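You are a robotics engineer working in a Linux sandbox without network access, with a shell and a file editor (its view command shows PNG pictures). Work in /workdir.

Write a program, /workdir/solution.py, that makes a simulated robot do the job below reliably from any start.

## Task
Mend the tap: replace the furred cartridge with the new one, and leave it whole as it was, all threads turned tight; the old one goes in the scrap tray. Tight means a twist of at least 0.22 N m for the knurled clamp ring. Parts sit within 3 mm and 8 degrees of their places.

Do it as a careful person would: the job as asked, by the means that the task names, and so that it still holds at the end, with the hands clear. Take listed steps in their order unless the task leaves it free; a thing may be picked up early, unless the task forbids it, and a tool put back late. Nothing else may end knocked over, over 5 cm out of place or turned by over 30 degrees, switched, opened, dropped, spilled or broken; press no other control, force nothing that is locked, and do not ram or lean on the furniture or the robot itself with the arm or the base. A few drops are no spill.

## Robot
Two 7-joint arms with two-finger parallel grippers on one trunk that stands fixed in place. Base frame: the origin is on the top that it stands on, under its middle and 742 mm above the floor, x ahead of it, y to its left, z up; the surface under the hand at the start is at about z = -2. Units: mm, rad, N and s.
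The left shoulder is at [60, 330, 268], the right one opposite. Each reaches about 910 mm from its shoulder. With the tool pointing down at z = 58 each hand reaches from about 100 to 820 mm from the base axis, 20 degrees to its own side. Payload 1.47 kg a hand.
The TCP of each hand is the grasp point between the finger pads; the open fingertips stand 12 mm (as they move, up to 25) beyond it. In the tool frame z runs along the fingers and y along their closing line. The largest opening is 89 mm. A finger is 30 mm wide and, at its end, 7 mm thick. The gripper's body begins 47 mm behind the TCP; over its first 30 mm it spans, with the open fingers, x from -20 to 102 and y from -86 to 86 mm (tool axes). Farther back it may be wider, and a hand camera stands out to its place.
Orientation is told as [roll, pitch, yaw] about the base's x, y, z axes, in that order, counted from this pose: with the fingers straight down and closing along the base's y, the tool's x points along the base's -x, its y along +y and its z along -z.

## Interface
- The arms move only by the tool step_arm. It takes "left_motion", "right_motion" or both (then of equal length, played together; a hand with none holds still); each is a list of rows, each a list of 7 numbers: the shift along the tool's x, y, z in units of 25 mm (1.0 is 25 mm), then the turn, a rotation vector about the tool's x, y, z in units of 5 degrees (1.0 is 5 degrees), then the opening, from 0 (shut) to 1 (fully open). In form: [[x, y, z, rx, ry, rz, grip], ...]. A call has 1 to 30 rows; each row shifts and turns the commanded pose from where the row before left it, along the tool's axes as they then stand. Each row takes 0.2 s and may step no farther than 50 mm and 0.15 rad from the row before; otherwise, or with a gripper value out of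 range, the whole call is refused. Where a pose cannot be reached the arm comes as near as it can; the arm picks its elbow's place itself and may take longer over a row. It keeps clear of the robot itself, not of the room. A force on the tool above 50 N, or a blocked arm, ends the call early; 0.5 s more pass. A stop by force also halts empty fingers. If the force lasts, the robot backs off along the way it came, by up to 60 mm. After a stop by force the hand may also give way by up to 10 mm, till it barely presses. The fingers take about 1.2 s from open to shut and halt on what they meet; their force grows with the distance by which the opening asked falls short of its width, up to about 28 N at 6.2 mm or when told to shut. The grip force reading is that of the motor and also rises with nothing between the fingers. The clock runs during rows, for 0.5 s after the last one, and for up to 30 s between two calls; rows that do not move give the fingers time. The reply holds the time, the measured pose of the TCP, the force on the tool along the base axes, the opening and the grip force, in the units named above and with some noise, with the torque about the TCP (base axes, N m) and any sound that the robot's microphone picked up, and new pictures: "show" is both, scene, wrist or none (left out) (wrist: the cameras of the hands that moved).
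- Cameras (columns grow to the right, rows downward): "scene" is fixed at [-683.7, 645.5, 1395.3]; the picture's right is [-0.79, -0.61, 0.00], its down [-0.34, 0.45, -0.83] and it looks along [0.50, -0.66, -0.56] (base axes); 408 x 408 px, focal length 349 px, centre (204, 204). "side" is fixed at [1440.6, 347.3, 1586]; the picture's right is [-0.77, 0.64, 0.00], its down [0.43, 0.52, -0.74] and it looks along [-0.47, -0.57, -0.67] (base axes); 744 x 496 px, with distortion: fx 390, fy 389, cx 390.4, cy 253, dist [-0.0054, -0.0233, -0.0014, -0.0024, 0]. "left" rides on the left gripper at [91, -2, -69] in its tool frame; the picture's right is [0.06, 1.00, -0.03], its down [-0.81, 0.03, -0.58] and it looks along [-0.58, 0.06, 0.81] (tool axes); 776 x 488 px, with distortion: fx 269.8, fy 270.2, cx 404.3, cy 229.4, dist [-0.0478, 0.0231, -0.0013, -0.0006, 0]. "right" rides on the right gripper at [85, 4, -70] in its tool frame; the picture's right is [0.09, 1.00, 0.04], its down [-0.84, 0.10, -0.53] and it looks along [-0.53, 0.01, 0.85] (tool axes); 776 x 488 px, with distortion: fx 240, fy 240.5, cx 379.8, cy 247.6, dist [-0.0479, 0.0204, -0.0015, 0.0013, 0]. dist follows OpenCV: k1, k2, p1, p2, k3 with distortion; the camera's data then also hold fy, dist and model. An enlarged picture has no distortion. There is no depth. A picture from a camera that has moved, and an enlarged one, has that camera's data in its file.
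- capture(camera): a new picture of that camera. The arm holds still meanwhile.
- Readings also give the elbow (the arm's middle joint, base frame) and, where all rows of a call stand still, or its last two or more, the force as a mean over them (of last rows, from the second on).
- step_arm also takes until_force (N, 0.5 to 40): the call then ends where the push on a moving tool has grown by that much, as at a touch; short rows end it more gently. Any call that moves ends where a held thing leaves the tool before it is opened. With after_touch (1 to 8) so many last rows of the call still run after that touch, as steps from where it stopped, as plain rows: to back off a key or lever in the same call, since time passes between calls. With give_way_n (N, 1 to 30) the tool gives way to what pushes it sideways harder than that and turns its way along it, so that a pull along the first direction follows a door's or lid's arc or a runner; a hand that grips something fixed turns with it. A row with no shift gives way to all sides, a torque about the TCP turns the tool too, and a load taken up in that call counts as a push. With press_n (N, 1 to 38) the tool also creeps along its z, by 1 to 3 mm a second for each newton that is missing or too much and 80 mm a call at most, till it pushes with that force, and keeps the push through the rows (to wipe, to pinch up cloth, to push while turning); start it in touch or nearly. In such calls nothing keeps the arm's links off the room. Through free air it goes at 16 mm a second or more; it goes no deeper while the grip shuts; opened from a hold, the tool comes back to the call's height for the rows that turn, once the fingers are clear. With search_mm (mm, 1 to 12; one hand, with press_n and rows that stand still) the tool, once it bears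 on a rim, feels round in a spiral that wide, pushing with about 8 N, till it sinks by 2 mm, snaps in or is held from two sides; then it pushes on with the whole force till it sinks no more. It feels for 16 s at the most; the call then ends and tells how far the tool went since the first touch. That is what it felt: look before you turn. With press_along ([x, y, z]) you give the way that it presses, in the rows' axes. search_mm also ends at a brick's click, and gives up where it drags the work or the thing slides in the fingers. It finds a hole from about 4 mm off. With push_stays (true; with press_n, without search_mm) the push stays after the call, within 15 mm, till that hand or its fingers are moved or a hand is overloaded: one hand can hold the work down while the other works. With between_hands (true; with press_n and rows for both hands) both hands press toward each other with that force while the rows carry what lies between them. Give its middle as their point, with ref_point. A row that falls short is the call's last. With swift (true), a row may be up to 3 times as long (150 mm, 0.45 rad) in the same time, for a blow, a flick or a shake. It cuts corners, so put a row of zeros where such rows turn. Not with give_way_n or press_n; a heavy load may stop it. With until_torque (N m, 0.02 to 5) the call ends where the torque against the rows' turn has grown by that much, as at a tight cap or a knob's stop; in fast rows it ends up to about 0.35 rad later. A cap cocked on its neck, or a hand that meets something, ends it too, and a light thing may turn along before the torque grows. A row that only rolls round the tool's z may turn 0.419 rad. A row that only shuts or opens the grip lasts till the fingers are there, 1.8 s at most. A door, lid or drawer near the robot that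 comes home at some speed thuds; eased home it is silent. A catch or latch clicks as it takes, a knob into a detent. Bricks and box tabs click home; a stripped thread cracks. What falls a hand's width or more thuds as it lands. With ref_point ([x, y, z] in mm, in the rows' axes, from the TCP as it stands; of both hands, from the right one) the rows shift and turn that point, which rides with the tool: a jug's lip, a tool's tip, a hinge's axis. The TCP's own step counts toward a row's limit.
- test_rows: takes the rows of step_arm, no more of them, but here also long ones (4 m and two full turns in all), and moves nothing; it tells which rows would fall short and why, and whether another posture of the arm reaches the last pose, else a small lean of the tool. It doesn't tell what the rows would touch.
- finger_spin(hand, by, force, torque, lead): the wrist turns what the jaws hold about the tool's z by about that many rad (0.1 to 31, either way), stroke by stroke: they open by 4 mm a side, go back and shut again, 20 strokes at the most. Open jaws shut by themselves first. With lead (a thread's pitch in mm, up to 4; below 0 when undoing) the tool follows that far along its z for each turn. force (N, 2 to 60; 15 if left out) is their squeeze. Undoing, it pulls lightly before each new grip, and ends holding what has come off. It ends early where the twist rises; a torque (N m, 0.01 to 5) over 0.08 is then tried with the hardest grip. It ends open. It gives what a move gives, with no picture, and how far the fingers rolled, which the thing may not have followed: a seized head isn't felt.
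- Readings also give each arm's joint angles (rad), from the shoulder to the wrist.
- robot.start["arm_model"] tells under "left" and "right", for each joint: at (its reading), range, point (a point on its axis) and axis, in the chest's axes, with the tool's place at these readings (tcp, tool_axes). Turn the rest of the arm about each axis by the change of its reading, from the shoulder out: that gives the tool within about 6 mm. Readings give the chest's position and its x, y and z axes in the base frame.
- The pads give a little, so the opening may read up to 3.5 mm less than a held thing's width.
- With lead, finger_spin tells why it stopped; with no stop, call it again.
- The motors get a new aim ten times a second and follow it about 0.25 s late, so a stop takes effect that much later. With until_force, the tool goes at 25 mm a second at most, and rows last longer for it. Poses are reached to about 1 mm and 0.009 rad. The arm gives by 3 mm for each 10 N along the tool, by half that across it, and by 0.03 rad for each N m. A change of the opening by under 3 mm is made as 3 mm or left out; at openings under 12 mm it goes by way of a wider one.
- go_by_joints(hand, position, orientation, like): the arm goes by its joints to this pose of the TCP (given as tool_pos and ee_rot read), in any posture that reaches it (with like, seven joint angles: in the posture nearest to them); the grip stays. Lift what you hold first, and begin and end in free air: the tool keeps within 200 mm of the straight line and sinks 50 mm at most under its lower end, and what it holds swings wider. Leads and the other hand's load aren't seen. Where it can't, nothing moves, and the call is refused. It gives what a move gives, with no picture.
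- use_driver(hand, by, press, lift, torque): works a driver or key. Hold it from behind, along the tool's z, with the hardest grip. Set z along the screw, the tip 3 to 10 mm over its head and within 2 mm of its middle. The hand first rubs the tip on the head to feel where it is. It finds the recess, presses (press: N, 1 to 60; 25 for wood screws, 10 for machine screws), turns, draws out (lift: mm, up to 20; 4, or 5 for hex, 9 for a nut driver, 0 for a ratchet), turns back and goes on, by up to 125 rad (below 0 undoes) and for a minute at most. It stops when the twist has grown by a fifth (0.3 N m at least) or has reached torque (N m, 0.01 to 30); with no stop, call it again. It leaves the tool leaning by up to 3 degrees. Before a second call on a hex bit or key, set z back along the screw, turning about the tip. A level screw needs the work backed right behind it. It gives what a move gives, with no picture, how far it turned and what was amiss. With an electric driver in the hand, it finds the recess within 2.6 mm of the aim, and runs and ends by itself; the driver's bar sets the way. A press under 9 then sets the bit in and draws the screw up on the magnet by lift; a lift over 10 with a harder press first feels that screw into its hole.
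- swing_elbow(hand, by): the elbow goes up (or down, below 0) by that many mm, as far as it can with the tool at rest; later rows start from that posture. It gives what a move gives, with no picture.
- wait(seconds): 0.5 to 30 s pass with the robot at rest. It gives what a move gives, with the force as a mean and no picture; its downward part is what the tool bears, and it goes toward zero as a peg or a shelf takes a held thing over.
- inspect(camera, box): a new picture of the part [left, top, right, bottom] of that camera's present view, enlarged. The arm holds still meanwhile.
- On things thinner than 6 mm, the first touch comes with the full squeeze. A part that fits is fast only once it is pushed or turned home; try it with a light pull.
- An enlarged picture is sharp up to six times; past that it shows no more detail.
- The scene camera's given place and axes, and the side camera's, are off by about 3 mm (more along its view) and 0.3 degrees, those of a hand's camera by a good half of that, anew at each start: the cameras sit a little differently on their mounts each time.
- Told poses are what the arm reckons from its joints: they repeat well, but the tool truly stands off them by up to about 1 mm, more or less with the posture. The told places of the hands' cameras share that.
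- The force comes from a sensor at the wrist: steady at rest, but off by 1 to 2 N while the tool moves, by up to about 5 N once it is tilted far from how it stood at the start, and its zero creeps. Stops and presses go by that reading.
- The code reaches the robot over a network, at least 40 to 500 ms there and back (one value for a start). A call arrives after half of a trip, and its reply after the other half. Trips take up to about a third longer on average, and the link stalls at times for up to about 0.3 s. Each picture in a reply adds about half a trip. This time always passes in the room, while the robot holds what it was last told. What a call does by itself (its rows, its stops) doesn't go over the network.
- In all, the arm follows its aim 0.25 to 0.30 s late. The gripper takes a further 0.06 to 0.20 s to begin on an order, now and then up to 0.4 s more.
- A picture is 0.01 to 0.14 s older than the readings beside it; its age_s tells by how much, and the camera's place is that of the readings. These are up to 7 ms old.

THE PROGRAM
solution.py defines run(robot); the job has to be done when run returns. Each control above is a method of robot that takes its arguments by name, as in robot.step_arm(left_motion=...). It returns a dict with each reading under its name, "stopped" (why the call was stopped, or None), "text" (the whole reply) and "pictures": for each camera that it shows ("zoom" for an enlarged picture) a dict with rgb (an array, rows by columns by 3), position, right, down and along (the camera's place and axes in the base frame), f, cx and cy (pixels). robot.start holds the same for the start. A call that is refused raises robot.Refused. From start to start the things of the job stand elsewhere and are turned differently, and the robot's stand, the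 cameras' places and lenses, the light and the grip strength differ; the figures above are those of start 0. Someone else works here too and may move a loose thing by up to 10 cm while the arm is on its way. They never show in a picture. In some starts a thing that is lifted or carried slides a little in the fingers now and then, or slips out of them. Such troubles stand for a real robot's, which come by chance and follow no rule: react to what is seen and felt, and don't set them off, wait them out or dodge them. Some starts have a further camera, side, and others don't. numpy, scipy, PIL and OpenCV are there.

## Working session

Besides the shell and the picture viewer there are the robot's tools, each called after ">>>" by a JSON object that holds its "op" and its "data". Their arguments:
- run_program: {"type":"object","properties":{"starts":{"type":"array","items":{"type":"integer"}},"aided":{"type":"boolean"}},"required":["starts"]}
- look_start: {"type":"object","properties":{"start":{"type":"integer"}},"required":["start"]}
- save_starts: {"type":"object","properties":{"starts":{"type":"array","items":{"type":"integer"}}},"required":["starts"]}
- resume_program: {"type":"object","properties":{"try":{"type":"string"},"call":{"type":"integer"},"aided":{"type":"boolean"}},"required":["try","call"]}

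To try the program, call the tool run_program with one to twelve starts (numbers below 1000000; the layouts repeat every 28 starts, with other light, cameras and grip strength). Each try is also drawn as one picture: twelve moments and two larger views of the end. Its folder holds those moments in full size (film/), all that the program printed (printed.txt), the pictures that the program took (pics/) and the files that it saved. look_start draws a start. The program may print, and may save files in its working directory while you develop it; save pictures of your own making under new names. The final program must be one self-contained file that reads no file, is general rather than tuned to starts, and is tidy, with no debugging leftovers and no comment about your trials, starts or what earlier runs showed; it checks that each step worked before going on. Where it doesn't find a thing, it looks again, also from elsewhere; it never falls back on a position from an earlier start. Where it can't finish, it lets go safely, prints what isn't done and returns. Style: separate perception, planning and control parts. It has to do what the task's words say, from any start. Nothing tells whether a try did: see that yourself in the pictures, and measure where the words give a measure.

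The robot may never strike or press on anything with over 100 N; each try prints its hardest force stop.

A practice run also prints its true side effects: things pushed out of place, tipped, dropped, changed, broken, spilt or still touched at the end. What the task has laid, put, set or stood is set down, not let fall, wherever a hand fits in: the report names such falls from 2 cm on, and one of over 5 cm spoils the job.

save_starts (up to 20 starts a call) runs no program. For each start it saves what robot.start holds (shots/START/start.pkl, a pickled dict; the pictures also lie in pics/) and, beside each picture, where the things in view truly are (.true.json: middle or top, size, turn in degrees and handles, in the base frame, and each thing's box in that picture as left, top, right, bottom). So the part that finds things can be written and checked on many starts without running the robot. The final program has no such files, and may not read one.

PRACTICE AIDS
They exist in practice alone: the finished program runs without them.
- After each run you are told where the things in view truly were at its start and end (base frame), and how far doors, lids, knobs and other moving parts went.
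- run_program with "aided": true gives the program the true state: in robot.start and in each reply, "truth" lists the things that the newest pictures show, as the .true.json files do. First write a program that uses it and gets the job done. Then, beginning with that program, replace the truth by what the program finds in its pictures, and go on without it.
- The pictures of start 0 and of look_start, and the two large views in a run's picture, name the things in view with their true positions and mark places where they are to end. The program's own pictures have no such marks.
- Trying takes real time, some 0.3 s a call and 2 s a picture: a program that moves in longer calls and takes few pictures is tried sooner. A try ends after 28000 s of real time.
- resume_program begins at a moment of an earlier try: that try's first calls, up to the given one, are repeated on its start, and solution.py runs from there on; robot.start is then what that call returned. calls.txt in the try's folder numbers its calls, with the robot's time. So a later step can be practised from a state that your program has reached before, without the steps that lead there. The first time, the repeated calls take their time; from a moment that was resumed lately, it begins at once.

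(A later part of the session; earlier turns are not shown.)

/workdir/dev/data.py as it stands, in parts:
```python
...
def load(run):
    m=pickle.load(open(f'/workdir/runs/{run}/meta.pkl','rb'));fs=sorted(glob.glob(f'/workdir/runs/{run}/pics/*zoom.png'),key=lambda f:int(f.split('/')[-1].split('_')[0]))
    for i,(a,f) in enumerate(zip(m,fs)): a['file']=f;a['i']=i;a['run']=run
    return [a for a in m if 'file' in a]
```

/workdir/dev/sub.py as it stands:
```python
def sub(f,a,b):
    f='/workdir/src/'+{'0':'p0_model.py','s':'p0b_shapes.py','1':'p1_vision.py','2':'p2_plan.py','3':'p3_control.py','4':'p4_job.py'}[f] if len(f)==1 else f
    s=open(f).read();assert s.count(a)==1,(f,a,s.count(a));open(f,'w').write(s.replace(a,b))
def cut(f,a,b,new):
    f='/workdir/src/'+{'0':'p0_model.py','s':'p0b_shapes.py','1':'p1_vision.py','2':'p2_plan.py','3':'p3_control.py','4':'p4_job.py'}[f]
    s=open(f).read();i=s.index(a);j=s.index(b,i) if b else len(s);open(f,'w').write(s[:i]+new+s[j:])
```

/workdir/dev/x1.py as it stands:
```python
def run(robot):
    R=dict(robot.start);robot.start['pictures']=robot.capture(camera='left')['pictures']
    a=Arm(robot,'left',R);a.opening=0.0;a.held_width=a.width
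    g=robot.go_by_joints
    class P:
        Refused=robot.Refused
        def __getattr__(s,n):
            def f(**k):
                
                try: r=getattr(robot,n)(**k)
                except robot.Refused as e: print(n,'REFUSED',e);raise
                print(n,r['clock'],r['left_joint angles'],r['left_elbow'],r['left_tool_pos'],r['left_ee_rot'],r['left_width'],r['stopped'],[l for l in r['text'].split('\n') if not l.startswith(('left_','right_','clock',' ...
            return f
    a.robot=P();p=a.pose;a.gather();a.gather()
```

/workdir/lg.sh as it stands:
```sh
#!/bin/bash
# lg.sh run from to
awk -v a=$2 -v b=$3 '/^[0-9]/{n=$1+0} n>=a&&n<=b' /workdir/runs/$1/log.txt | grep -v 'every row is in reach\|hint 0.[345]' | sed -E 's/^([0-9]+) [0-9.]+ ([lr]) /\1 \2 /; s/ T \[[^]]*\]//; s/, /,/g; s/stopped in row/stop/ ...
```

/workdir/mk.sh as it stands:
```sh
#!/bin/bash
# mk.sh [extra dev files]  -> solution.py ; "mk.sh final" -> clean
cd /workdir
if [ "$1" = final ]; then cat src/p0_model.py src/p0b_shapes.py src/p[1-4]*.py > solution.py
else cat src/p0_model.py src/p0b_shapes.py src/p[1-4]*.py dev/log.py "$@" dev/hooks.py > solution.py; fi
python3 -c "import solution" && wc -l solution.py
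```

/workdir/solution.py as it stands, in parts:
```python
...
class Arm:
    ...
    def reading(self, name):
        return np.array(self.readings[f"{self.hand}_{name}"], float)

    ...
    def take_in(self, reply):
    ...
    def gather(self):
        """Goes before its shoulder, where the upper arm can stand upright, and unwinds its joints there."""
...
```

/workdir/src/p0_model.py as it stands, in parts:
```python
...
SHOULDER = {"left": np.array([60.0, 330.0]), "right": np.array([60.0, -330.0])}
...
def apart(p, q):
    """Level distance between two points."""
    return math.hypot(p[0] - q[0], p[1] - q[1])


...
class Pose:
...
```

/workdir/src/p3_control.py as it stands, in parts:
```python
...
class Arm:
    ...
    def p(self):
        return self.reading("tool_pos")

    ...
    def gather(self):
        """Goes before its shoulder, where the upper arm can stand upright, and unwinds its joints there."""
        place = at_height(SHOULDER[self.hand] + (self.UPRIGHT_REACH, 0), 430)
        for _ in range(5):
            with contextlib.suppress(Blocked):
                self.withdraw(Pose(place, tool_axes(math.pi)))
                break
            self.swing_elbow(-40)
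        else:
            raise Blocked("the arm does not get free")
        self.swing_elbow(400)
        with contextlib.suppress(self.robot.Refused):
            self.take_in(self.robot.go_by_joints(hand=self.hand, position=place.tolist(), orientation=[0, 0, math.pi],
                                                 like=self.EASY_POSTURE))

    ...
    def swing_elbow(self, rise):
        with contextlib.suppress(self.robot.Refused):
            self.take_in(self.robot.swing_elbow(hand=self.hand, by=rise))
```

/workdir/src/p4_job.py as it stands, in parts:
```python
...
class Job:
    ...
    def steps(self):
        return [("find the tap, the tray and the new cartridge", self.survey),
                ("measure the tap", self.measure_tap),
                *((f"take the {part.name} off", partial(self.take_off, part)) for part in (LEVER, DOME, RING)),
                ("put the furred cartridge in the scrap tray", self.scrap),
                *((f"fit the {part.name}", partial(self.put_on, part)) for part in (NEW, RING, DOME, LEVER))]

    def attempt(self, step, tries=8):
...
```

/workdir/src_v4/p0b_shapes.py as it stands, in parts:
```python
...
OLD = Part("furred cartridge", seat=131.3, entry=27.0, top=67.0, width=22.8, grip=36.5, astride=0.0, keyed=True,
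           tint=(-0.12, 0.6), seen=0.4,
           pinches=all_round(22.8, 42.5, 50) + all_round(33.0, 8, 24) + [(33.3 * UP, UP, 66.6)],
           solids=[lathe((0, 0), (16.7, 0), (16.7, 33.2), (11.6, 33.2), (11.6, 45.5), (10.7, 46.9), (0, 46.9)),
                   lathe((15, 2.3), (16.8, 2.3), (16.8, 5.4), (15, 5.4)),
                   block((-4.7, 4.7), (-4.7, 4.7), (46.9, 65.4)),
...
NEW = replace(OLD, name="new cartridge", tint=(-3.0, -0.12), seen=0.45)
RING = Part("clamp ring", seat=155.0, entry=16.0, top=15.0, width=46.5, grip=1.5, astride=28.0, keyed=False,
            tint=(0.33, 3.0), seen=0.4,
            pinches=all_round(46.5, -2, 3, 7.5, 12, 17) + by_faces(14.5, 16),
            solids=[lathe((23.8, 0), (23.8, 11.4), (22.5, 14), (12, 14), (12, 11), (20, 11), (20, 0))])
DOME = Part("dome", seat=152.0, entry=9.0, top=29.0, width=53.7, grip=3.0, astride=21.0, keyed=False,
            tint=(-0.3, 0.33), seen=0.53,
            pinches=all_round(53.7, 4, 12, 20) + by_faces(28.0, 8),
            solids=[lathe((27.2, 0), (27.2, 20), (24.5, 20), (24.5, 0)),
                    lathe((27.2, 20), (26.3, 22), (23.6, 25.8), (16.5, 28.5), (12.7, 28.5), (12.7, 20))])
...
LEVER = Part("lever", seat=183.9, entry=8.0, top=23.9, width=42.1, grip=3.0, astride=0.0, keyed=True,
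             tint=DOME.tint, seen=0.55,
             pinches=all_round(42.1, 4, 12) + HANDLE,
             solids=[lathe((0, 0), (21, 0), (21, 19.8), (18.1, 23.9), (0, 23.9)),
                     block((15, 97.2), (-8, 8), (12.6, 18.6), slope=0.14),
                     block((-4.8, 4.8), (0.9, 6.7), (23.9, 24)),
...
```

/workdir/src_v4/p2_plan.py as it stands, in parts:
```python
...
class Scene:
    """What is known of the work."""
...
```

>>> {"op": "resume_program", "data": {"try": "031_start289", "call": 235}}

```text
start 289: the program ran to its end; ended at 465 s after 18 calls; force stops 0; side effects: tp cartridge is still touched; picture: runs/032_start289/film.png
truly, at the start (base frame, mm): mixer tap middle [393.0, -197.0, 83.0], turned -87.0 degrees; new cartridge middle [224.0, 92.0, 43.0], turned -7.0 degrees; tap dome middle [389.0, -126.0, 172.0], turned -87.0 degrees; tap lever middle [391.0, -168.0, 208.0], turned -87.0 degrees; scrap tray top [231.0, 290.0, -1.0], turned -84.0 degrees
truly, at the end (base frame, mm): mixer tap middle [393.0, -196.0, 83.0], turned -87.0 degrees; new cartridge middle [513.0, 330.0, 401.0], turned 70.0 degrees; knurled clamp ring middle [426.0, 245.0, 3.0], turned -168.0 degrees; tap dome middle [404.0, 100.0, 10.0], turned -86.0 degrees; tap lever middle [144.0, -98.0, 13.0], turned -135.0 degrees; furred cartridge middle [236.0, 270.0, 35.0], turned -57.0 degrees; scrap tray top [231.0, 290.0, -1.0], turned -84.0 degrees
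f reach, approached as far as the arm can: row 1 (row 1: joint 1 at its end (1 is at the shoulder); short by 24.0 mm and 0.0 rad)', "left joints allow a turn about the tool's z of: [1.745, -4.363]"]
step_arm 450.8 [3.053, -0.778, -1.571, 1.468, -0.785, 1.618, -1.316] [268.9, 296.0, 476.8] [391.9, -110.0, 312.5] [-0.028, 0.002, 0.416] 24.6 None ['left hand out of reach, approached as far as the arm can: row 1 (row 1: joint 1 at its end (1 is at the shoulder); short by 18.0 mm and 0.0 rad)', "left joints allow a turn about the tool's z of: [1.745, -4.363]"]
swing_elbow 451.7 [3.053, -0.778, -1.571, 1.466, -0.785, 1.618, -1.316] [269.9, 295.9, 477.0] [392.1, -109.9, 312.5] [-0.028, 0.002, 0.417] 24.6 None ['left hand out of reach, approached as far as the arm can: row 1']
step_arm 452.7 [3.063, -0.775, -1.573, 1.447, -0.784, 1.63, -1.321] [269.1, 294.2, 477.1] [393.0, -110.4, 317.5] [-0.028, 0.002, 0.417] 24.6 None ['left hand out of reach, approached as far as the arm can: row 1 (row 1: joint 1 at its end (1 is at the shoulder); short by 13.0 mm and 0.0 rad)', "left joints allow a turn about the tool's z of: [1.745, -4.363]"]
step_arm 457.8 [1.66, -0.363, -1.325, 1.478, -0.358, 1.745, 0.288] [119.1, 417.1, 546.0] [510.5, 330.2, 430.0] [0.0, -0.002, -3.14] 24.6 None ["left joints allow a turn about the tool's z of: [3.84, -2.967]"]
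swing_elbow 459.1 [1.309, -0.106, -1.218, 1.494, -0.101, 1.686, 0.08] [103.9, 354.8, 561.0] [510.6, 330.5, 429.5] [0.0, -0.002, 3.14] 24.6 None ['left hand out of reach, approached as far as the arm can: row 1']
go_by_joints 461.4 [0.131, -0.035, -0.129, 1.497, -0.002, 1.679, 0.0] [102.1, 331.1, 563.2] [510.2, 330.6, 429.6] [0.002, -0.002, 3.14] 24.6 None []
step_arm 462.2 [0.131, -0.035, -0.129, 1.499, -0.002, 1.679, 0.002] [102.1, 331.1, 563.2] [510.1, 330.5, 429.6] [0.002, -0.002, 3.14] 24.6 None ["left joints allow a turn about the tool's z of: [2.967, -2.967]"]
step_arm 463.3 [0.133, -0.037, -0.127, 1.497, -0.002, 1.681, 0.003] [102.1, 331.1, 563.2] [509.7, 329.4, 430.6] [0.002, 0.0, 3.14] 24.6 None ["left joints allow a turn about the tool's z of: [2.967, -2.967]"]
swing_elbow 464.3 [0.133, -0.037, -0.127, 1.497, -0.002, 1.681, 0.003] [102.1, 331.1, 563.2] [509.7, 329.6, 430.4] [0.002, -0.002, 3.14] 24.6 None ['left hand out of reach, approached as far as the arm can: row 1']
go_by_joints 465.3 [0.131, -0.035, -0.129, 1.497, -0.002, 1.681, 0.002] [102.1, 331.1, 563.2] [510.4, 330.2, 429.9] [0.002, -0.002, 3.142] 24.6 None []
```

>>> {"op": "resume_program", "data": {"try": "031_start312", "call": 612}}

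```text
start 312: the program ran to its end; ended at 1151 s after 9 calls; force stops 0; side effects: tp lever is still touched; picture: runs/033_start312/film.png
truly, at the start (base frame, mm): mixer tap middle [306.0, -216.0, 77.0], turned -126.0 degrees; new cartridge middle [235.0, 149.0, 39.0], turned 152.0 degrees; tap dome middle [346.0, -161.0, 163.0], turned -126.0 degrees; tap lever middle [323.0, -193.0, 198.0], turned -126.0 degrees; scrap tray top [208.0, 328.0, -3.0], turned -93.0 degrees; tap leaflet middle [591.0, -193.0, 126.0], turned -88.0 degrees
truly, at the end (base frame, mm): mixer tap middle [306.0, -216.0, 77.0], turned -127.0 degrees; new cartridge middle [346.0, -160.0, 162.0], turned -129.0 degrees; tap dome middle [347.0, -161.0, 163.0], turned -127.0 degrees; tap lever middle [470.0, 331.0, 419.0], turned 180.0 degrees; scrap tray top [208.0, 328.0, -3.0], turned -93.0 degrees
step_arm 1143.2 [-1.196, 0.588, 2.7, 2.222, -0.244, 1.468, 2.323] [126.0, 436.1, 537.9] [134.2, 12.1, 330.0] [0.0, 0.003, -2.416] 43.2 None ["left joints allow a turn about the tool's z of: [6.283, -0.873]"]
step_arm 1146.6 [-1.094, 0.941, 2.121, 1.419, -0.925, 2.1, 0.695] [201.0, 505.1, 463.1] [509.0, 331.5, 429.9] [0.002, 0.001, -3.138] 43.2 None ["left joints allow a turn about the tool's z of: [3.84, -2.967]"]
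swing_elbow 1148.2 [-1.677, 0.213, 1.861, 1.501, -0.202, 1.696, 0.169] [104.9, 382.2, 558.0] [508.8, 330.8, 430.0] [0.002, 0.002, -3.136] 43.2 None ['left hand out of reach, approached as far as the arm can: row 1']
go_by_joints REFUSED it found no way there; nothing moved
step_arm 1149.1 [-1.674, 0.215, 1.861, 1.501, -0.206, 1.696, 0.171] [105.1, 382.9, 557.8] [508.7, 330.6, 430.4] [0.002, 0.004, -3.136] 43.2 None ["left joints allow a turn about the tool's z of: [3.84, -2.967]"]
step_arm 1150.2 [-1.669, 0.182, 1.829, 1.491, -0.18, 1.7, 0.14] [107.0, 374.0, 559.0] [510.0, 331.0, 429.7] [-0.004, -0.003, 3.138] 43.2 None ["left joints allow a turn about the tool's z of: [3.84, -2.967]"]
swing_elbow 1151.1 [-1.669, 0.182, 1.831, 1.492, -0.18, 1.7, 0.14] [107.0, 374.0, 559.0] [510.0, 330.5, 429.6] [-0.004, -0.003, 3.138] 43.2 None ['left hand out of reach, approached as far as the arm can: row 1']
go_by_joints REFUSED it found no way there; nothing moved
```

```bash
cd /workdir && python3 - <<'E'
s=open('dev/x1.py').read()
s=s.replace("[l for l in r['text'].split('\\n') if not l.startswith(('left_','right_','clock','chest'))]","''").replace(",r['left_ee_rot'],r['left_width'],r['stopped']","")
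s=s[:s.index('    a.robot=P()')]+'''    a.gather();a.robot=P()
    for share in (0.0,0.1,0.3,0.4,0.5,1.0):
        j=a.reading('joint angles')
        try: a.take_in(a.robot.go_by_joints(hand='left',position=[510,330,430],orientation=[0,0,math.pi],like=(j+share*(a.EASY_POSTURE-j)).tolist()))
        except robot.Refused: pass
'''
open('dev/x1.py','w').write(s)
E
./mk.sh final; cat dev/x1.py >> solution.py; python3 -c "import solution"; grep -B4 go_by_joints runs/031_start280/log.txt | cut -c1-150 | head -8
```

```text
1864 solution.py
223 PIC 28 left in_tray  rt 574
# > fetch new cartridge
224 513.8 l 1 [224.8, 200.0, 331.1] [-0.1, 0.1, 141.9] F [-0.2, 0.0, 0.7] T [0.03, -0.03, 0.02] w 88.8 0.1 el 366 j2.1,-1.4,-0.5  
225 516.3 l 7 [400.0, 330.7, 430.2] [-0.3, 0.0, 180.0] F [-0.1, 0.1, 0.8] T [0.0, -0.03, 0.02] w 88.8 0.1 el 415 j2.0,-1.2,-0.7  
226 519.5 l go_by_joints [400.0, 329.9, 429.5] [0.0, 0.0, 179.8] F [-0.2, 0.3, 0.9] T [-0.02, -0.05, 0.02] w 88.8 0.0 el 558 j0.0,-0.4,-0.0 {'position
```

>>> {"op": "resume_program", "data": {"try": "031_start312", "call": 612}}

```text
start 312: the program ran to its end; ended at 1150 s after 11 calls; force stops 0; side effects: tp lever is still touched; picture: runs/034_start312/film.png
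truly, at the start (base frame, mm): mixer tap middle [306.0, -216.0, 77.0], turned -126.0 degrees; new cartridge middle [235.0, 149.0, 39.0], turned 152.0 degrees; tap dome middle [346.0, -161.0, 163.0], turned -126.0 degrees; tap lever middle [323.0, -193.0, 198.0], turned -126.0 degrees; scrap tray top [208.0, 328.0, -3.0], turned -93.0 degrees; tap leaflet middle [591.0, -193.0, 126.0], turned -88.0 degrees
truly, at the end (base frame, mm): mixer tap middle [306.0, -216.0, 77.0], turned -127.0 degrees; tap dome middle [347.0, -161.0, 163.0], turned -127.0 degrees; tap lever middle [470.0, 331.0, 419.0], turned -180.0 degrees; furred cartridge middle [205.0, 335.0, 32.0], turned -89.0 degrees; scrap tray top [208.0, 328.0, -3.0], turned -93.0 degrees
go_by_joints 1149.2 [-1.646, 0.223, 1.841, 1.497, -0.216, 1.698, 0.178] [107.0, 385.1, 557.0] [509.8, 330.6, 430.0] 
go_by_joints 1150.1 [-1.62, 0.239, 1.833, 1.496, -0.234, 1.703, 0.192] [108.2, 388.9, 556.0] [509.9, 330.1, 429.7] 
go_by_joints REFUSED it found no way there; nothing moved
go_by_joints REFUSED it found no way there; nothing moved
go_by_joints REFUSED it found no way there; nothing moved
go_by_joints REFUSED it found no way there; nothing moved
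```

```bash
cd /workdir && sed -i 's/    a.gather();a.robot=P()/    a.gather();a.set_jaws(89);a.wait(2);a.robot=P()/; s/(0.0,0.1,0.3,0.4,0.5,1.0)/(0.3,1.0)/' dev/x1.py && ./mk.sh final; cat dev/x1.py >> solution.py; python3 -c "import solution"
```

```text
1864 solution.py
```

>>> {"op": "resume_program", "data": {"try": "031_start312", "call": 612}}

```text
start 312: the program ran to its end; ended at 1157 s after 9 calls; force stops 0; side effects: none; picture: runs/035_start312/film.png
truly, at the start (base frame, mm): mixer tap middle [306.0, -216.0, 77.0], turned -126.0 degrees; new cartridge middle [235.0, 149.0, 39.0], turned 152.0 degrees; tap dome middle [346.0, -161.0, 163.0], turned -126.0 degrees; tap lever middle [323.0, -193.0, 198.0], turned -126.0 degrees; scrap tray top [208.0, 328.0, -3.0], turned -93.0 degrees; tap leaflet middle [591.0, -193.0, 126.0], turned -88.0 degrees
truly, at the end (base frame, mm): mixer tap middle [306.0, -216.0, 77.0], turned -127.0 degrees; tap dome middle [347.0, -161.0, 163.0], turned -127.0 degrees; tap lever middle [338.0, 113.0, 5.0], turned 173.0 degrees; furred cartridge middle [205.0, 335.0, 32.0], turned -89.0 degrees; scrap tray top [208.0, 328.0, -3.0], turned -93.0 degrees
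go_by_joints 1154.5 [-1.328, -0.119, 1.225, 1.496, 0.113, 1.686, -0.093] [104.0, 301.0, 561.1] [510.1, 329.6, 429.8] 
go_by_joints 1156.8 [-0.112, -0.038, 0.108, 1.501, 0.005, 1.676, -0.003] [100.9, 328.9, 563.1] [510.0, 330.0, 430.0]
```

```bash
cd /workdir && python3 - <<'E'
import sys;sys.path.insert(0,'dev')
from sub import *
sub('3','''                break
            self.swing_elbow(-40)
''','''                break
''')
sub('3','''        for _ in range(5):
            with contextlib.suppress(Blocked):
                self.withdraw''','''        for _ in range(8):
            with contextlib.suppress(Blocked):
                self.withdraw''')
E
cat > dev/mkres.py <<'E'
"""mkres.py RUN STEP -> /tmp/res.py : dev_run with the scene of the run's first hunt"""
import sys,pickle,zlib,base64
out={}
for run in sys.argv[2:]:
    cal=pickle.load(open(f'/workdir/runs/{run}/cal.pkl','rb'));d=pickle.load(open(f'/workdir/runs/{run}/states.pkl','rb'))
    out[run]=(cal,d)
blob=base64.b64encode(zlib.compress(pickle.dumps(list(out.values())))).decode()
open('/tmp/res.py','w').write(f'''
def dev_run(robot):
    import pickle,zlib,base64
    robot.start['pictures']={{h:robot.r.capture(camera=h)['pictures'][h] for h in SHOULDER}}
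    cal,d=min(pickle.loads(zlib.decompress(base64.b64decode("{blob}"))),key=lambda c:apart(c[1]['tap'][0],robot.start[c[0]['hand']+'_tool_pos']))
    pickle.dump(cal,open('cal.pkl','wb'))
    PARTS={{p.name:p for p in(OLD,NEW,RING,DOME,LEVER)}}
    job=Job(robot);job.fitter=cal['hand'];job.arm=job.arms[job.fitter];job.arm.correction=Pose(cal['p'],cal['R'])
    job.scene=Scene(cal['top'],Pose(*d['tap']),d['scale'],Pose(*d['tray']),d['stand'],[PARTS[n] for n in d['fitted']],{{PARTS[n]:Pose(*q) for n,q in d['loose'].items()}})
    job.scene.astray.add(PARTS[d['part']])
    for name,step in job.steps()[{sys.argv[1]}]:
        job.attempt(step);print('done',name)
''')
E
python3 dev/mkres.py 2:4 028_start280 028_start287 && ./mk.sh /tmp/res.py; grep -n "left the tool" runs/028_start287/log.txt | cut -c1-60
```

```text
1964 solution.py
81:61 123.6 r 6 [197.3, -175.2, 247.6] [-0.1, 0.2, 176.3] F 
```

>>> {"op": "resume_program", "data": {"try": "028_start280", "call": 66, "aided": true}}

```text
start 280: the program ran to its end; ended at 365 s after 83 calls; force stops 0; side effects: none; picture: runs/036_start280/film.png
truly, at the start (base frame, mm): mixer tap middle [259.0, -230.0, 80.0], turned -98.0 degrees; new cartridge middle [193.0, 71.0, 43.0], turned 38.0 degrees; tap dome middle [268.0, -163.0, 164.0], turned -98.0 degrees; tap lever middle [263.0, -202.0, 198.0], turned -98.0 degrees; scrap tray top [194.0, 239.0, 2.0], turned -90.0 degrees; tap leaflet middle [626.0, -249.0, 130.0], turned -91.0 degrees
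truly, at the end (base frame, mm): mixer tap middle [259.0, -231.0, 80.0], turned -98.0 degrees; new cartridge middle [193.0, 71.0, 43.0], turned 38.0 degrees; knurled clamp ring middle [268.0, -164.0, 161.0], turned -22.0 degrees; tap dome middle [383.0, 185.0, 12.0], turned -90.0 degrees; tap lever middle [347.0, 3.0, 15.0], turned -112.0 degrees; scrap tray top [194.0, 239.0, 2.0], turned -90.0 degrees; scrap tray middle [194.0, 239.0, 15.0], turned -90.0 degrees; cartridge stand middle [192.0, 73.0, 7.0], turned -91.0 degrees
[15] found lever tilt 70 z 201
[50] found lever tilt 0 z -2
[50] done take the lever off
[81] done take the dome off
[81] real 228 cpu 69
```

>>> {"op": "resume_program", "data": {"try": "028_start287", "call": 63, "aided": true}}

```text
start 287: the program ran to its end; ended at 302 s after 66 calls; force stops 0; side effects: none; picture: runs/037_start287/film.png
truly, at the start (base frame, mm): mixer tap middle [269.0, -180.0, 85.0], turned -4.0 degrees; new cartridge middle [216.0, 200.0, 45.0], turned 93.0 degrees; tap dome middle [197.0, -175.0, 174.0], turned -4.0 degrees; tap lever middle [239.0, -178.0, 211.0], turned -4.0 degrees; scrap tray top [251.0, 352.0, 1.0], turned -101.0 degrees; cartridge stand middle [215.0, 200.0, 7.0], turned -87.0 degrees
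truly, at the end (base frame, mm): mixer tap middle [269.0, -180.0, 85.0], turned -4.0 degrees; new cartridge middle [216.0, 200.0, 45.0], turned 93.0 degrees; knurled clamp ring middle [197.0, -175.0, 171.0], turned 69.0 degrees; tap dome middle [216.0, 37.0, 12.0], turned 5.0 degrees; tap lever middle [384.0, 17.0, 15.0], turned -1.0 degrees; furred cartridge middle [197.0, -177.0, 173.0], turned -4.0 degrees; scrap tray top [251.0, 352.0, 1.0], turned -101.0 degrees; cartridge stand middle [215.0, 200.0, 7.0], turned -87.0 degrees; scrap tray middle [251.0, 352.0, 14.0], turned -101.0 degrees
[9] found lever tilt 74 z 211
[39] found lever tilt 1 z -3
[39] done take the lever off
[64] done take the dome off
[64] real 198 cpu 73
```

```bash
cd /workdir && ./lg.sh 036_start280 15 42 170
```

```text
15 PIC 4 left see_fallen lever rt 47
# < see_fallen lever 0.71 err [-0.2,-1.8,0.5] yaw -17.8 t 70.0/71
# PRINT found lever tilt 70 z 201
# > pick lever right 0.64 w42 pitch 45
16 l 1 [365.8,-92.5,393.4] [0.2,-0.2,113.1] F [-0.1,0.3,0.4] w 88.5 0.0 el 543 j0.5,0.2,0.5  
17 l 13 [511.0,330.4,429.9] [0.3,0.2,179.7] F [-0.5,0.2,0.9] w 88.5 0.1 el 563 j-0.0,-0.0,0.0  
18 l swing_elbow [511.3,330.0,429.4] [0.4,0.1,179.6] F [-0.3,0.6,0.0] w 88.5 0.1 el 563 j-0.0,-0.0,0.0 {'by': 400} left hand out of reach,approached as far as the arm can
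19 l go_by_joints [509.9,329.7,430.4] [-0.1,0.4,-179.9] F [0.3,0.5,0.5] w 88.5 0.1 el 562 j-0.0,-0.0,0.0 {'position': [510.0,330.0,430.0],'orientation': [0,0,3.1415926535
20 l 10 [330.4,660.9,430.3] [0.1,-0.6,-129.4] F [-0.3,0.3,0.3] w 88.5 0.1 el 564 j-0.4,-0.1,-0.4  
22 r 24 [267.5,-199.5,271.0] [-12.1,24.1,-129.7] F [-0.1,0.1,0.0] w 64.1 0.2 el 441 j0.4,-1.1,-0.1  
23 r wait [267.8,-199.6,271.2] [-12.1,24.0,-129.8] F [0.1,0.3,0.2] w 64.1 0.0 el 441 j0.4,-1.1,-0.1 {'seconds': 0.5} 
24 PIC 5 right pick lever rt 93
25 r wait [267.8,-199.6,271.2] [-12.1,24.0,-129.8] F [0.1,0.3,0.3] w 64.1 0.1 el 441 j0.4,-1.1,-0.1 {'seconds': 0.5} 
26 PIC 6 right pick lever rt 94
# > close_on lever right 0.64 w42 pitch 45
27 r 3 [270.6,-198.5,270.2] [-12.6,24.7,-129.5] F [0.2,0.2,0.1] w 64.1 0.0 el 444 j0.4,-1.1,-0.2  
28 r 14 [261.5,-192.1,215.1] [-12.6,24.7,-129.5] F [0.1,0.4,0.0] w 64.1 0.1 el 432 j0.4,-1.2,-0.1 {'until_force': 7} 
29 r 3 [261.5,-192.1,215.1] [-12.6,24.7,-129.5] F [0.2,0.3,0.3] w 42.0 27.9 el 432 j0.4,-1.2,-0.1  
30 r 3 [261.5,-192.1,215.1] [-12.6,24.7,-129.5] F [0.1,0.4,0.2] w 42.0 27.3 el 432 j0.4,-1.2,-0.1  
# < close_on lever 0.56 err [2.4,-0.2,-2.2] yaw -17.9 t 70.5/71
31 r 6 [261.5,-192.1,234.5] [-12.6,24.7,-129.5] F [0.2,0.4,-0.8] w 42.0 27.7 el 431 j0.4,-1.2,-0.1  
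# > park lever
33 r 30 [370.2,44.3,78.3] [0.1,-34.1,-135.3] F [0.1,0.4,-0.2] w 42.0 27.5 el 444 j0.6,0.8,0.4  
34 r 2 [369.6,44.9,96.7] [0.3,-39.1,-135.4] F [0.0,0.2,-0.4] w 42.0 27.4 el 429 j0.6,0.8,0.4  
35 r 10 [370.0,44.0,59.4] [0.3,-39.0,-135.4] F [0.1,0.5,-0.6] w 42.0 27.5 el 417 j0.6,0.9,0.4 {'until_force': 5.0} 
# > set_down lever
36 PIC 7 right see_held lever rt 115
# < see_held lever 0.81 err [2.5,-0.5,-5.1] yaw 0.0 t 10.5/9 hold [ 9.8  0.7 -1.5]
37 r 2 [369.0,44.3,43.8] [-0.2,-43.5,-134.4] F [0.0,0.1,-0.9] w 42.0 27.1 el 388 j0.6,1.0,0.4  
38 r 19 [368.9,45.4,24.4] [-0.1,-43.5,-134.5] F [-0.3,0.2,0.8] w 42.0 27.7 el 378 j0.6,1.0,0.4 {'until_force': 3.5} stop 11 (right hand): ; the commanded pose now lies on
39 r 3 [368.9,45.4,24.4] [-0.2,-43.5,-134.5] F [0.0,0.4,0.2] w 64.1 0.2 el 378 j0.6,1.0,0.4  
40 r 3 [368.3,44.7,75.0] [-0.2,-43.5,-134.5] F [-0.3,0.1,0.5] w 64.1 0.2 el 400 j0.6,0.9,0.4  
# > hunt lever
42 r 14 [362.9,36.7,305.9] [-0.1,0.1,-129.3] F [0.3,0.2,0.0] w 64.1 0.1 el 561 j0.4,-0.0,0.5  
```

```bash
cd /workdir && ./mk.sh && ./lg.sh 028_start299 232 246 190; ./lg.sh 028_start303 80 88 170
```

```text
1952 solution.py
232 PIC 28 left scrap  rt 513
234 l 5 [212.4,209.5,172.8] [-0.2,0.1,157.2] F [-0.3,0.1,-0.5] w 22.7 28.2 el 450  
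235 PIC 29 left scrap  rt 523
# > set_down furred cartridge
236 PIC 30 left see_held furred cartridge rt 527
# < see_held furred cartridge 0.69 err [0.2,-1.3,0.9] yaw -0.1 t 0.4/1 hold [0.3 0.7 0. ]
237 l 6 [213.0,211.1,82.9] [0.3,0.1,156.8] F [-0.4,0.1,-0.3] w 22.7 27.4 el 492  
238 l 18 [213.3,211.4,74.9] [0.3,0.0,156.8] F [-0.3,0.0,-0.3] w 22.7 27.8 el 493 {'until_force': 3.5} 
# ! set_down furred cartridge 0.69
# ! scrap  0.69
# PRINT Trying again: the furred cartridge found nothing to stand on
# > let_go furred cartridge
# > park furred cartridge
240 l 15 [382.8,141.7,118.8] [0.0,-0.2,119.2] F [-0.2,0.0,-0.4] w 22.7 27.7 el 565  
241 l 7 [383.0,141.9,93.9] [0.0,-0.2,119.2] F [-0.4,0.0,-0.3] w 22.7 27.3 el 564 {'until_force': 5.0} 
# > set_down furred cartridge
242 PIC 31 left see_held furred cartridge rt 540
# < see_held furred cartridge 0.63 err [0.3,-1.0,1.1] yaw -0.3 t 0.3/0 hold [0.3 0.7 0. ]
243 l 1 [384.1,142.4,78.9] [0.7,-0.2,119.2] F [-0.1,0.1,-1.0] w 22.7 27.9 el 563  
244 l 18 [384.3,142.4,60.3] [0.6,-0.2,119.2] F [-0.3,0.0,0.4] w 22.7 28.1 el 560 {'until_force': 3.5}  | stop 10 (left hand): ; the commanded pose now lies on the row's line,as far along as 
245 l 3 [384.4,142.4,60.3] [0.6,-0.1,119.2] F [-0.3,-0.1,0.0] w 44.8 0.2 el 560  
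246 l 3 [384.3,142.2,110.2] [0.6,-0.1,119.2] F [-0.3,-0.1,-0.2] w 44.8 0.1 el 565  
80 PIC 15 left see_loose lever rt 192
# < see_loose lever 0.76 err [0.7,-0.1,1.2] yaw 0.6 t 0.7/0
# > draw_off dome
82 l 10 [326.7,-122.2,247.2] [-0.3,-0.2,120.7] F [0.4,-0.1,0.4] w 78.0 0.2 el 547  
83 PIC 16 left see_tap  rt 199
84 PIC 17 left see_tap  rt 201
85 PIC 18 left see_tap  rt 207
# ! see_tap  0.39
# ! see_on_tap dome 0.39
# ! draw_off dome 0.39
# PRINT Trying again: the tap is not where it stood
# > let_go 
86 l 3 [326.6,-122.1,247.4] [-0.3,-0.2,120.7] F [0.2,-0.1,0.2] w 88.8 0.1 el 547  
87 l 3 [325.7,-121.5,297.3] [-0.3,-0.1,120.7] F [0.1,-0.3,0.4] w 88.8 0.0 el 549  
# > draw_off dome
```

>>> {"op": "run_program", "data": {"starts": [289,314,315,317,318,319,320,321,322,323,324,325], "aided": true}}

```text
start 289: the program ran to its end; ended at 917 s after 521 calls; force stops 0; side effects: none; picture: runs/038_start289/film.png
truly, at the start (base frame, mm): mixer tap middle [393.0, -197.0, 83.0], turned -87.0 degrees; new cartridge middle [224.0, 92.0, 43.0], turned -7.0 degrees; tap dome middle [389.0, -126.0, 172.0], turned -87.0 degrees; tap lever middle [391.0, -168.0, 208.0], turned -87.0 degrees; scrap tray top [231.0, 290.0, -1.0], turned -84.0 degrees
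truly, at the end (base frame, mm): mixer tap middle [393.0, -196.0, 83.0], turned -87.0 degrees; new cartridge middle [388.0, -125.0, 170.0], turned -88.0 degrees; tap dome middle [389.0, -125.0, 172.0], turned -87.0 degrees; tap lever middle [391.0, -167.0, 208.0], turned -87.0 degrees; scrap tray top [231.0, 290.0, -1.0], turned -84.0 degrees
[209] the furred cartridge found nothing to stand on
[516] The tap is mended.
[521] real 1061 cpu 59

start 314: the program ran to its end; ended at 1235 s after 614 calls; force stops 0; side effects: none; picture: runs/038_start314/film.png
truly, at the start (base frame, mm): mixer tap middle [249.0, 173.0, 71.0], turned 22.0 degrees; new cartridge middle [167.0, -15.0, 34.0], turned -71.0 degrees; tap dome middle [188.0, 149.0, 153.0], turned 22.0 degrees; tap lever middle [224.0, 163.0, 186.0], turned 22.0 degrees; scrap tray top [182.0, -157.0, -6.0], turned 89.0 degrees
truly, at the end (base frame, mm): mixer tap middle [248.0, 173.0, 71.0], turned 22.0 degrees; new cartridge middle [187.0, 148.0, 152.0], turned 22.0 degrees; tap dome middle [187.0, 149.0, 153.0], turned 14.0 degrees; tap lever middle [223.0, 163.0, 186.0], turned 21.0 degrees; furred cartridge middle [202.0, -126.0, 27.0], turned 30.0 degrees; scrap tray top [182.0, -157.0, -6.0], turned 89.0 degrees
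[319] the part left the fingers
[331] found clamp ring tilt 0 z 2
[494] the part left the fingers
[506] found lever tilt 176 z 26
[609] The tap is mended.
[614] real 1359 cpu 101

start 315: the program ran to its end; ended at 1075 s after 594 calls; force stops 0; side effects: none; picture: runs/038_start315/film.png
truly, at the start (base frame, mm): mixer tap middle [269.0, -180.0, 85.0], turned -4.0 degrees; new cartridge middle [216.0, 200.0, 45.0], turned 93.0 degrees; tap dome middle [197.0, -175.0, 174.0], turned -4.0 degrees; tap lever middle [239.0, -178.0, 211.0], turned -4.0 degrees; scrap tray top [251.0, 352.0, 1.0], turned -101.0 degrees
truly, at the end (base frame, mm): mixer tap middle [268.0, -180.0, 85.0], turned -3.0 degrees; new cartridge middle [196.0, -177.0, 173.0], turned -3.0 degrees; tap dome middle [196.0, -176.0, 174.0], turned -3.0 degrees; tap lever middle [238.0, -178.0, 211.0], turned -3.0 degrees; furred cartridge middle [260.0, 366.0, 37.0], turned 79.0 degrees; scrap tray top [251.0, 352.0, 1.0], turned -101.0 degrees
[523] the part left the fingers
[535] found lever tilt 0 z -2
[589] The tap is mended.
[594] real 1186 cpu 83

start 317: the program ran to its end; ended at 1114 s after 551 calls; force stops 0; side effects: none; picture: runs/038_start317/film.png
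truly, at the start (base frame, mm): mixer tap middle [393.0, -197.0, 83.0], turned -87.0 degrees; new cartridge middle [224.0, 92.0, 43.0], turned -7.0 degrees; tap dome middle [389.0, -126.0, 172.0], turned -87.0 degrees; tap lever middle [391.0, -168.0, 208.0], turned -87.0 degrees; scrap tray top [231.0, 290.0, -1.0], turned -84.0 degrees; tap leaflet middle [651.0, -146.0, 128.0], turned -79.0 degrees
truly, at the end (base frame, mm): mixer tap middle [392.0, -196.0, 83.0], turned -87.0 degrees; new cartridge middle [388.0, -125.0, 170.0], turned -88.0 degrees; tap dome middle [389.0, -125.0, 172.0], turned -88.0 degrees; tap lever middle [390.0, -167.0, 208.0], turned -88.0 degrees; scrap tray top [231.0, 290.0, -1.0], turned -84.0 degrees
[74] the part left the fingers
[86] found lever tilt 174 z 28
[546] The tap is mended.
[551] real 1197 cpu 79

start 318: the program ran to its end; ended at 846 s after 496 calls; force stops 0; side effects: none; picture: runs/038_start318/film.png
truly, at the start (base frame, mm): mixer tap middle [162.0, -156.0, 82.0], turned -2.0 degrees; new cartridge middle [230.0, 128.0, 45.0], turned 148.0 degrees; tap dome middle [95.0, -154.0, 166.0], turned -2.0 degrees; tap lever middle [134.0, -155.0, 201.0], turned -2.0 degrees; scrap tray top [267.0, 274.0, 4.0], turned -90.0 degrees
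truly, at the end (base frame, mm): mixer tap middle [161.0, -157.0, 82.0], turned -2.0 degrees; new cartridge middle [94.0, -156.0, 165.0], turned -2.0 degrees; tap dome middle [94.0, -154.0, 166.0], turned -3.0 degrees; tap lever middle [133.0, -156.0, 201.0], turned -2.0 degrees; furred cartridge middle [276.0, 263.0, 37.0], turned 30.0 degrees; scrap tray top [267.0, 274.0, 4.0], turned -90.0 degrees
[491] The tap is mended.
[496] real 986 cpu 55

start 319: the program ran to its end; ended at 942 s after 546 calls; force stops 0; side effects: none; picture: runs/038_start319/film.png
truly, at the start (base frame, mm): mixer tap middle [315.0, -325.0, 81.0], turned -120.0 degrees; new cartridge middle [219.0, 10.0, 41.0], turned -135.0 degrees; tap dome middle [351.0, -263.0, 171.0], turned -120.0 degrees; tap lever middle [330.0, -299.0, 207.0], turned -120.0 degrees; scrap tray top [215.0, 204.0, -3.0], turned -86.0 degrees; tap leaflet middle [575.0, -315.0, 126.0], turned -99.0 degrees
truly, at the end (base frame, mm): mixer tap middle [315.0, -325.0, 81.0], turned -120.0 degrees; new cartridge middle [350.0, -263.0, 169.0], turned -120.0 degrees; tap dome middle [351.0, -263.0, 171.0], turned -121.0 degrees; tap lever middle [330.0, -300.0, 207.0], turned -120.0 degrees; furred cartridge middle [216.0, 194.0, 33.0], turned -85.0 degrees; scrap tray top [215.0, 204.0, -3.0], turned -86.0 degrees
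[541] The tap is mended.
[546] real 1084 cpu 58

start 320: the program ran to its end; ended at 451 s after 248 calls; force stops 0; side effects: none; picture: runs/038_start320/film.png
truly, at the start (base frame, mm): mixer tap middle [384.0, -198.0, 75.0], turned -59.0 degrees; new cartridge middle [127.0, 13.0, 39.0], turned 63.0 degrees; tap dome middle [350.0, -143.0, 156.0], turned -59.0 degrees; tap lever middle [370.0, -175.0, 189.0], turned -59.0 degrees; scrap tray top [35.0, 149.0, -1.0], turned -60.0 degrees; tap leaflet middle [614.0, 26.0, 128.0], turned -52.0 degrees
truly, at the end (base frame, mm): mixer tap middle [389.0, -200.0, 75.0], turned -57.0 degrees; new cartridge middle [127.0, 13.0, 39.0], turned 63.0 degrees; tap dome middle [354.0, -145.0, 156.0], turned -57.0 degrees; tap lever middle [374.0, -177.0, 189.0], turned -57.0 degrees; scrap tray top [35.0, 149.0, -1.0], turned -60.0 degrees
[81] the lever did not come off
[103] the lever did not come off
[126] the lever did not come off
[150] the lever did not come off
[172] the lever did not come off
[194] the lever did not come off
[216] the lever did not come off
[241] Stopped: the lever did not come off
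[248] real 591 cpu 35

start 321: the program ran to its end; ended at 873 s after 485 calls; force stops 0; side effects: none; picture: runs/038_start321/film.png
truly, at the start (base frame, mm): mixer tap middle [303.0, -212.0, 79.0], turned -130.0 degrees; new cartridge middle [218.0, 42.0, 39.0], turned -160.0 degrees; tap dome middle [349.0, -157.0, 168.0], turned -130.0 degrees; tap lever middle [322.0, -189.0, 205.0], turned -130.0 degrees; scrap tray top [215.0, 221.0, -4.0], turned -80.0 degrees
truly, at the end (base frame, mm): mixer tap middle [302.0, -211.0, 79.0], turned -130.0 degrees; new cartridge middle [347.0, -155.0, 167.0], turned -129.0 degrees; tap dome middle [348.0, -156.0, 168.0], turned -131.0 degrees; tap lever middle [322.0, -188.0, 205.0], turned -129.0 degrees; furred cartridge middle [228.0, 204.0, 31.0], turned -106.0 degrees; scrap tray top [215.0, 221.0, -4.0], turned -80.0 degrees
[480] The tap is mended.
[485] real 1008 cpu 51

start 322: the program ran to its end; ended at 1020 s after 584 calls; force stops 0; side effects: none; picture: runs/038_start322/film.png
truly, at the start (base frame, mm): mixer tap middle [277.0, 462.0, 79.0], turned 62.0 degrees; new cartridge middle [219.0, 10.0, 41.0], turned 69.0 degrees; tap dome middle [244.0, 402.0, 163.0], turned 62.0 degrees; tap lever middle [263.0, 437.0, 198.0], turned 62.0 degrees; scrap tray top [197.0, -183.0, -1.0], turned 91.0 degrees
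truly, at the end (base frame, mm): mixer tap middle [296.0, 437.0, 79.0], turned 36.0 degrees; new cartridge middle [241.0, 396.0, 162.0], turned 35.0 degrees; tap dome middle [240.0, 397.0, 163.0], turned 44.0 degrees; tap lever middle [273.0, 420.0, 198.0], turned 35.0 degrees; furred cartridge middle [209.0, -170.0, 33.0], turned -60.0 degrees; scrap tray top [197.0, -183.0, -1.0], turned 91.0 degrees
[579] The tap is mended.
[584] real 1187 cpu 56

start 323: the program ran to its end; ended at 1013 s after 578 calls; force stops 0; side effects: none; picture: runs/038_start323/film.png
truly, at the start (base frame, mm): mixer tap middle [270.0, -177.0, 88.0], turned -82.0 degrees; new cartridge middle [192.0, 167.0, 46.0], turned 42.0 degrees; tap dome middle [260.0, -103.0, 181.0], turned -82.0 degrees; tap lever middle [266.0, -146.0, 220.0], turned -82.0 degrees; scrap tray top [199.0, 339.0, -1.0], turned -108.0 degrees; tap leaflet middle [590.0, -108.0, 128.0], turned -89.0 degrees
truly, at the end (base frame, mm): mixer tap middle [270.0, -177.0, 88.0], turned -82.0 degrees; new cartridge middle [258.0, -103.0, 180.0], turned -82.0 degrees; tap dome middle [260.0, -103.0, 181.0], turned -78.0 degrees; tap lever middle [266.0, -146.0, 220.0], turned -82.0 degrees; scrap tray top [199.0, 339.0, -1.0], turned -108.0 degrees
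[422] the dome has slid in the fingers
[452] the dome has slid in the fingers
[573] The tap is mended.
[578] real 1155 cpu 59

start 324: the program ran to its end; ended at 1105 s after 518 calls; force stops 0; side effects: none; picture: runs/038_start324/film.png
truly, at the start (base frame, mm): mixer tap middle [297.0, -174.0, 78.0], turned -85.0 degrees; new cartridge middle [244.0, 312.0, 40.0], turned -27.0 degrees; tap dome middle [291.0, -107.0, 162.0], turned -85.0 degrees; tap lever middle [295.0, -146.0, 196.0], turned -85.0 degrees; scrap tray top [240.0, 465.0, -1.0], turned -102.0 degrees
truly, at the end (base frame, mm): mixer tap middle [297.0, -174.0, 78.0], turned -84.0 degrees; new cartridge middle [289.0, -107.0, 161.0], turned -85.0 degrees; tap dome middle [290.0, -107.0, 162.0], turned -84.0 degrees; tap lever middle [294.0, -146.0, 196.0], turned -84.0 degrees; furred cartridge middle [229.0, 450.0, 32.0], turned 15.0 degrees; scrap tray top [240.0, 465.0, -1.0], turned -102.0 degrees
[513] The tap is mended.
[518] real 1225 cpu 51

start 325: the program ran to its end; ended at 1037 s after 505 calls; force stops 0; side effects: none; picture: runs/038_start325/film.png
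truly, at the start (base frame, mm): mixer tap middle [322.0, -232.0, 85.0], turned -73.0 degrees; new cartridge middle [204.0, 10.0, 46.0], turned -6.0 degrees; tap dome middle [302.0, -165.0, 172.0], turned -73.0 degrees; tap lever middle [314.0, -205.0, 208.0], turned -73.0 degrees; scrap tray top [228.0, 214.0, 3.0], turned -109.0 degrees; cartridge stand middle [205.0, 11.0, 9.0], turned -109.0 degrees; scrap tray middle [228.0, 214.0, 17.0], turned -109.0 degrees
truly, at the end (base frame, mm): mixer tap middle [322.0, -233.0, 85.0], turned -73.0 degrees; new cartridge middle [300.0, -166.0, 171.0], turned -74.0 degrees; tap dome middle [302.0, -166.0, 172.0], turned -74.0 degrees; tap lever middle [313.0, -205.0, 208.0], turned -73.0 degrees; scrap tray top [228.0, 214.0, 3.0], turned -109.0 degrees
[500] The tap is mended.
[505] real 1140 cpu 51
```

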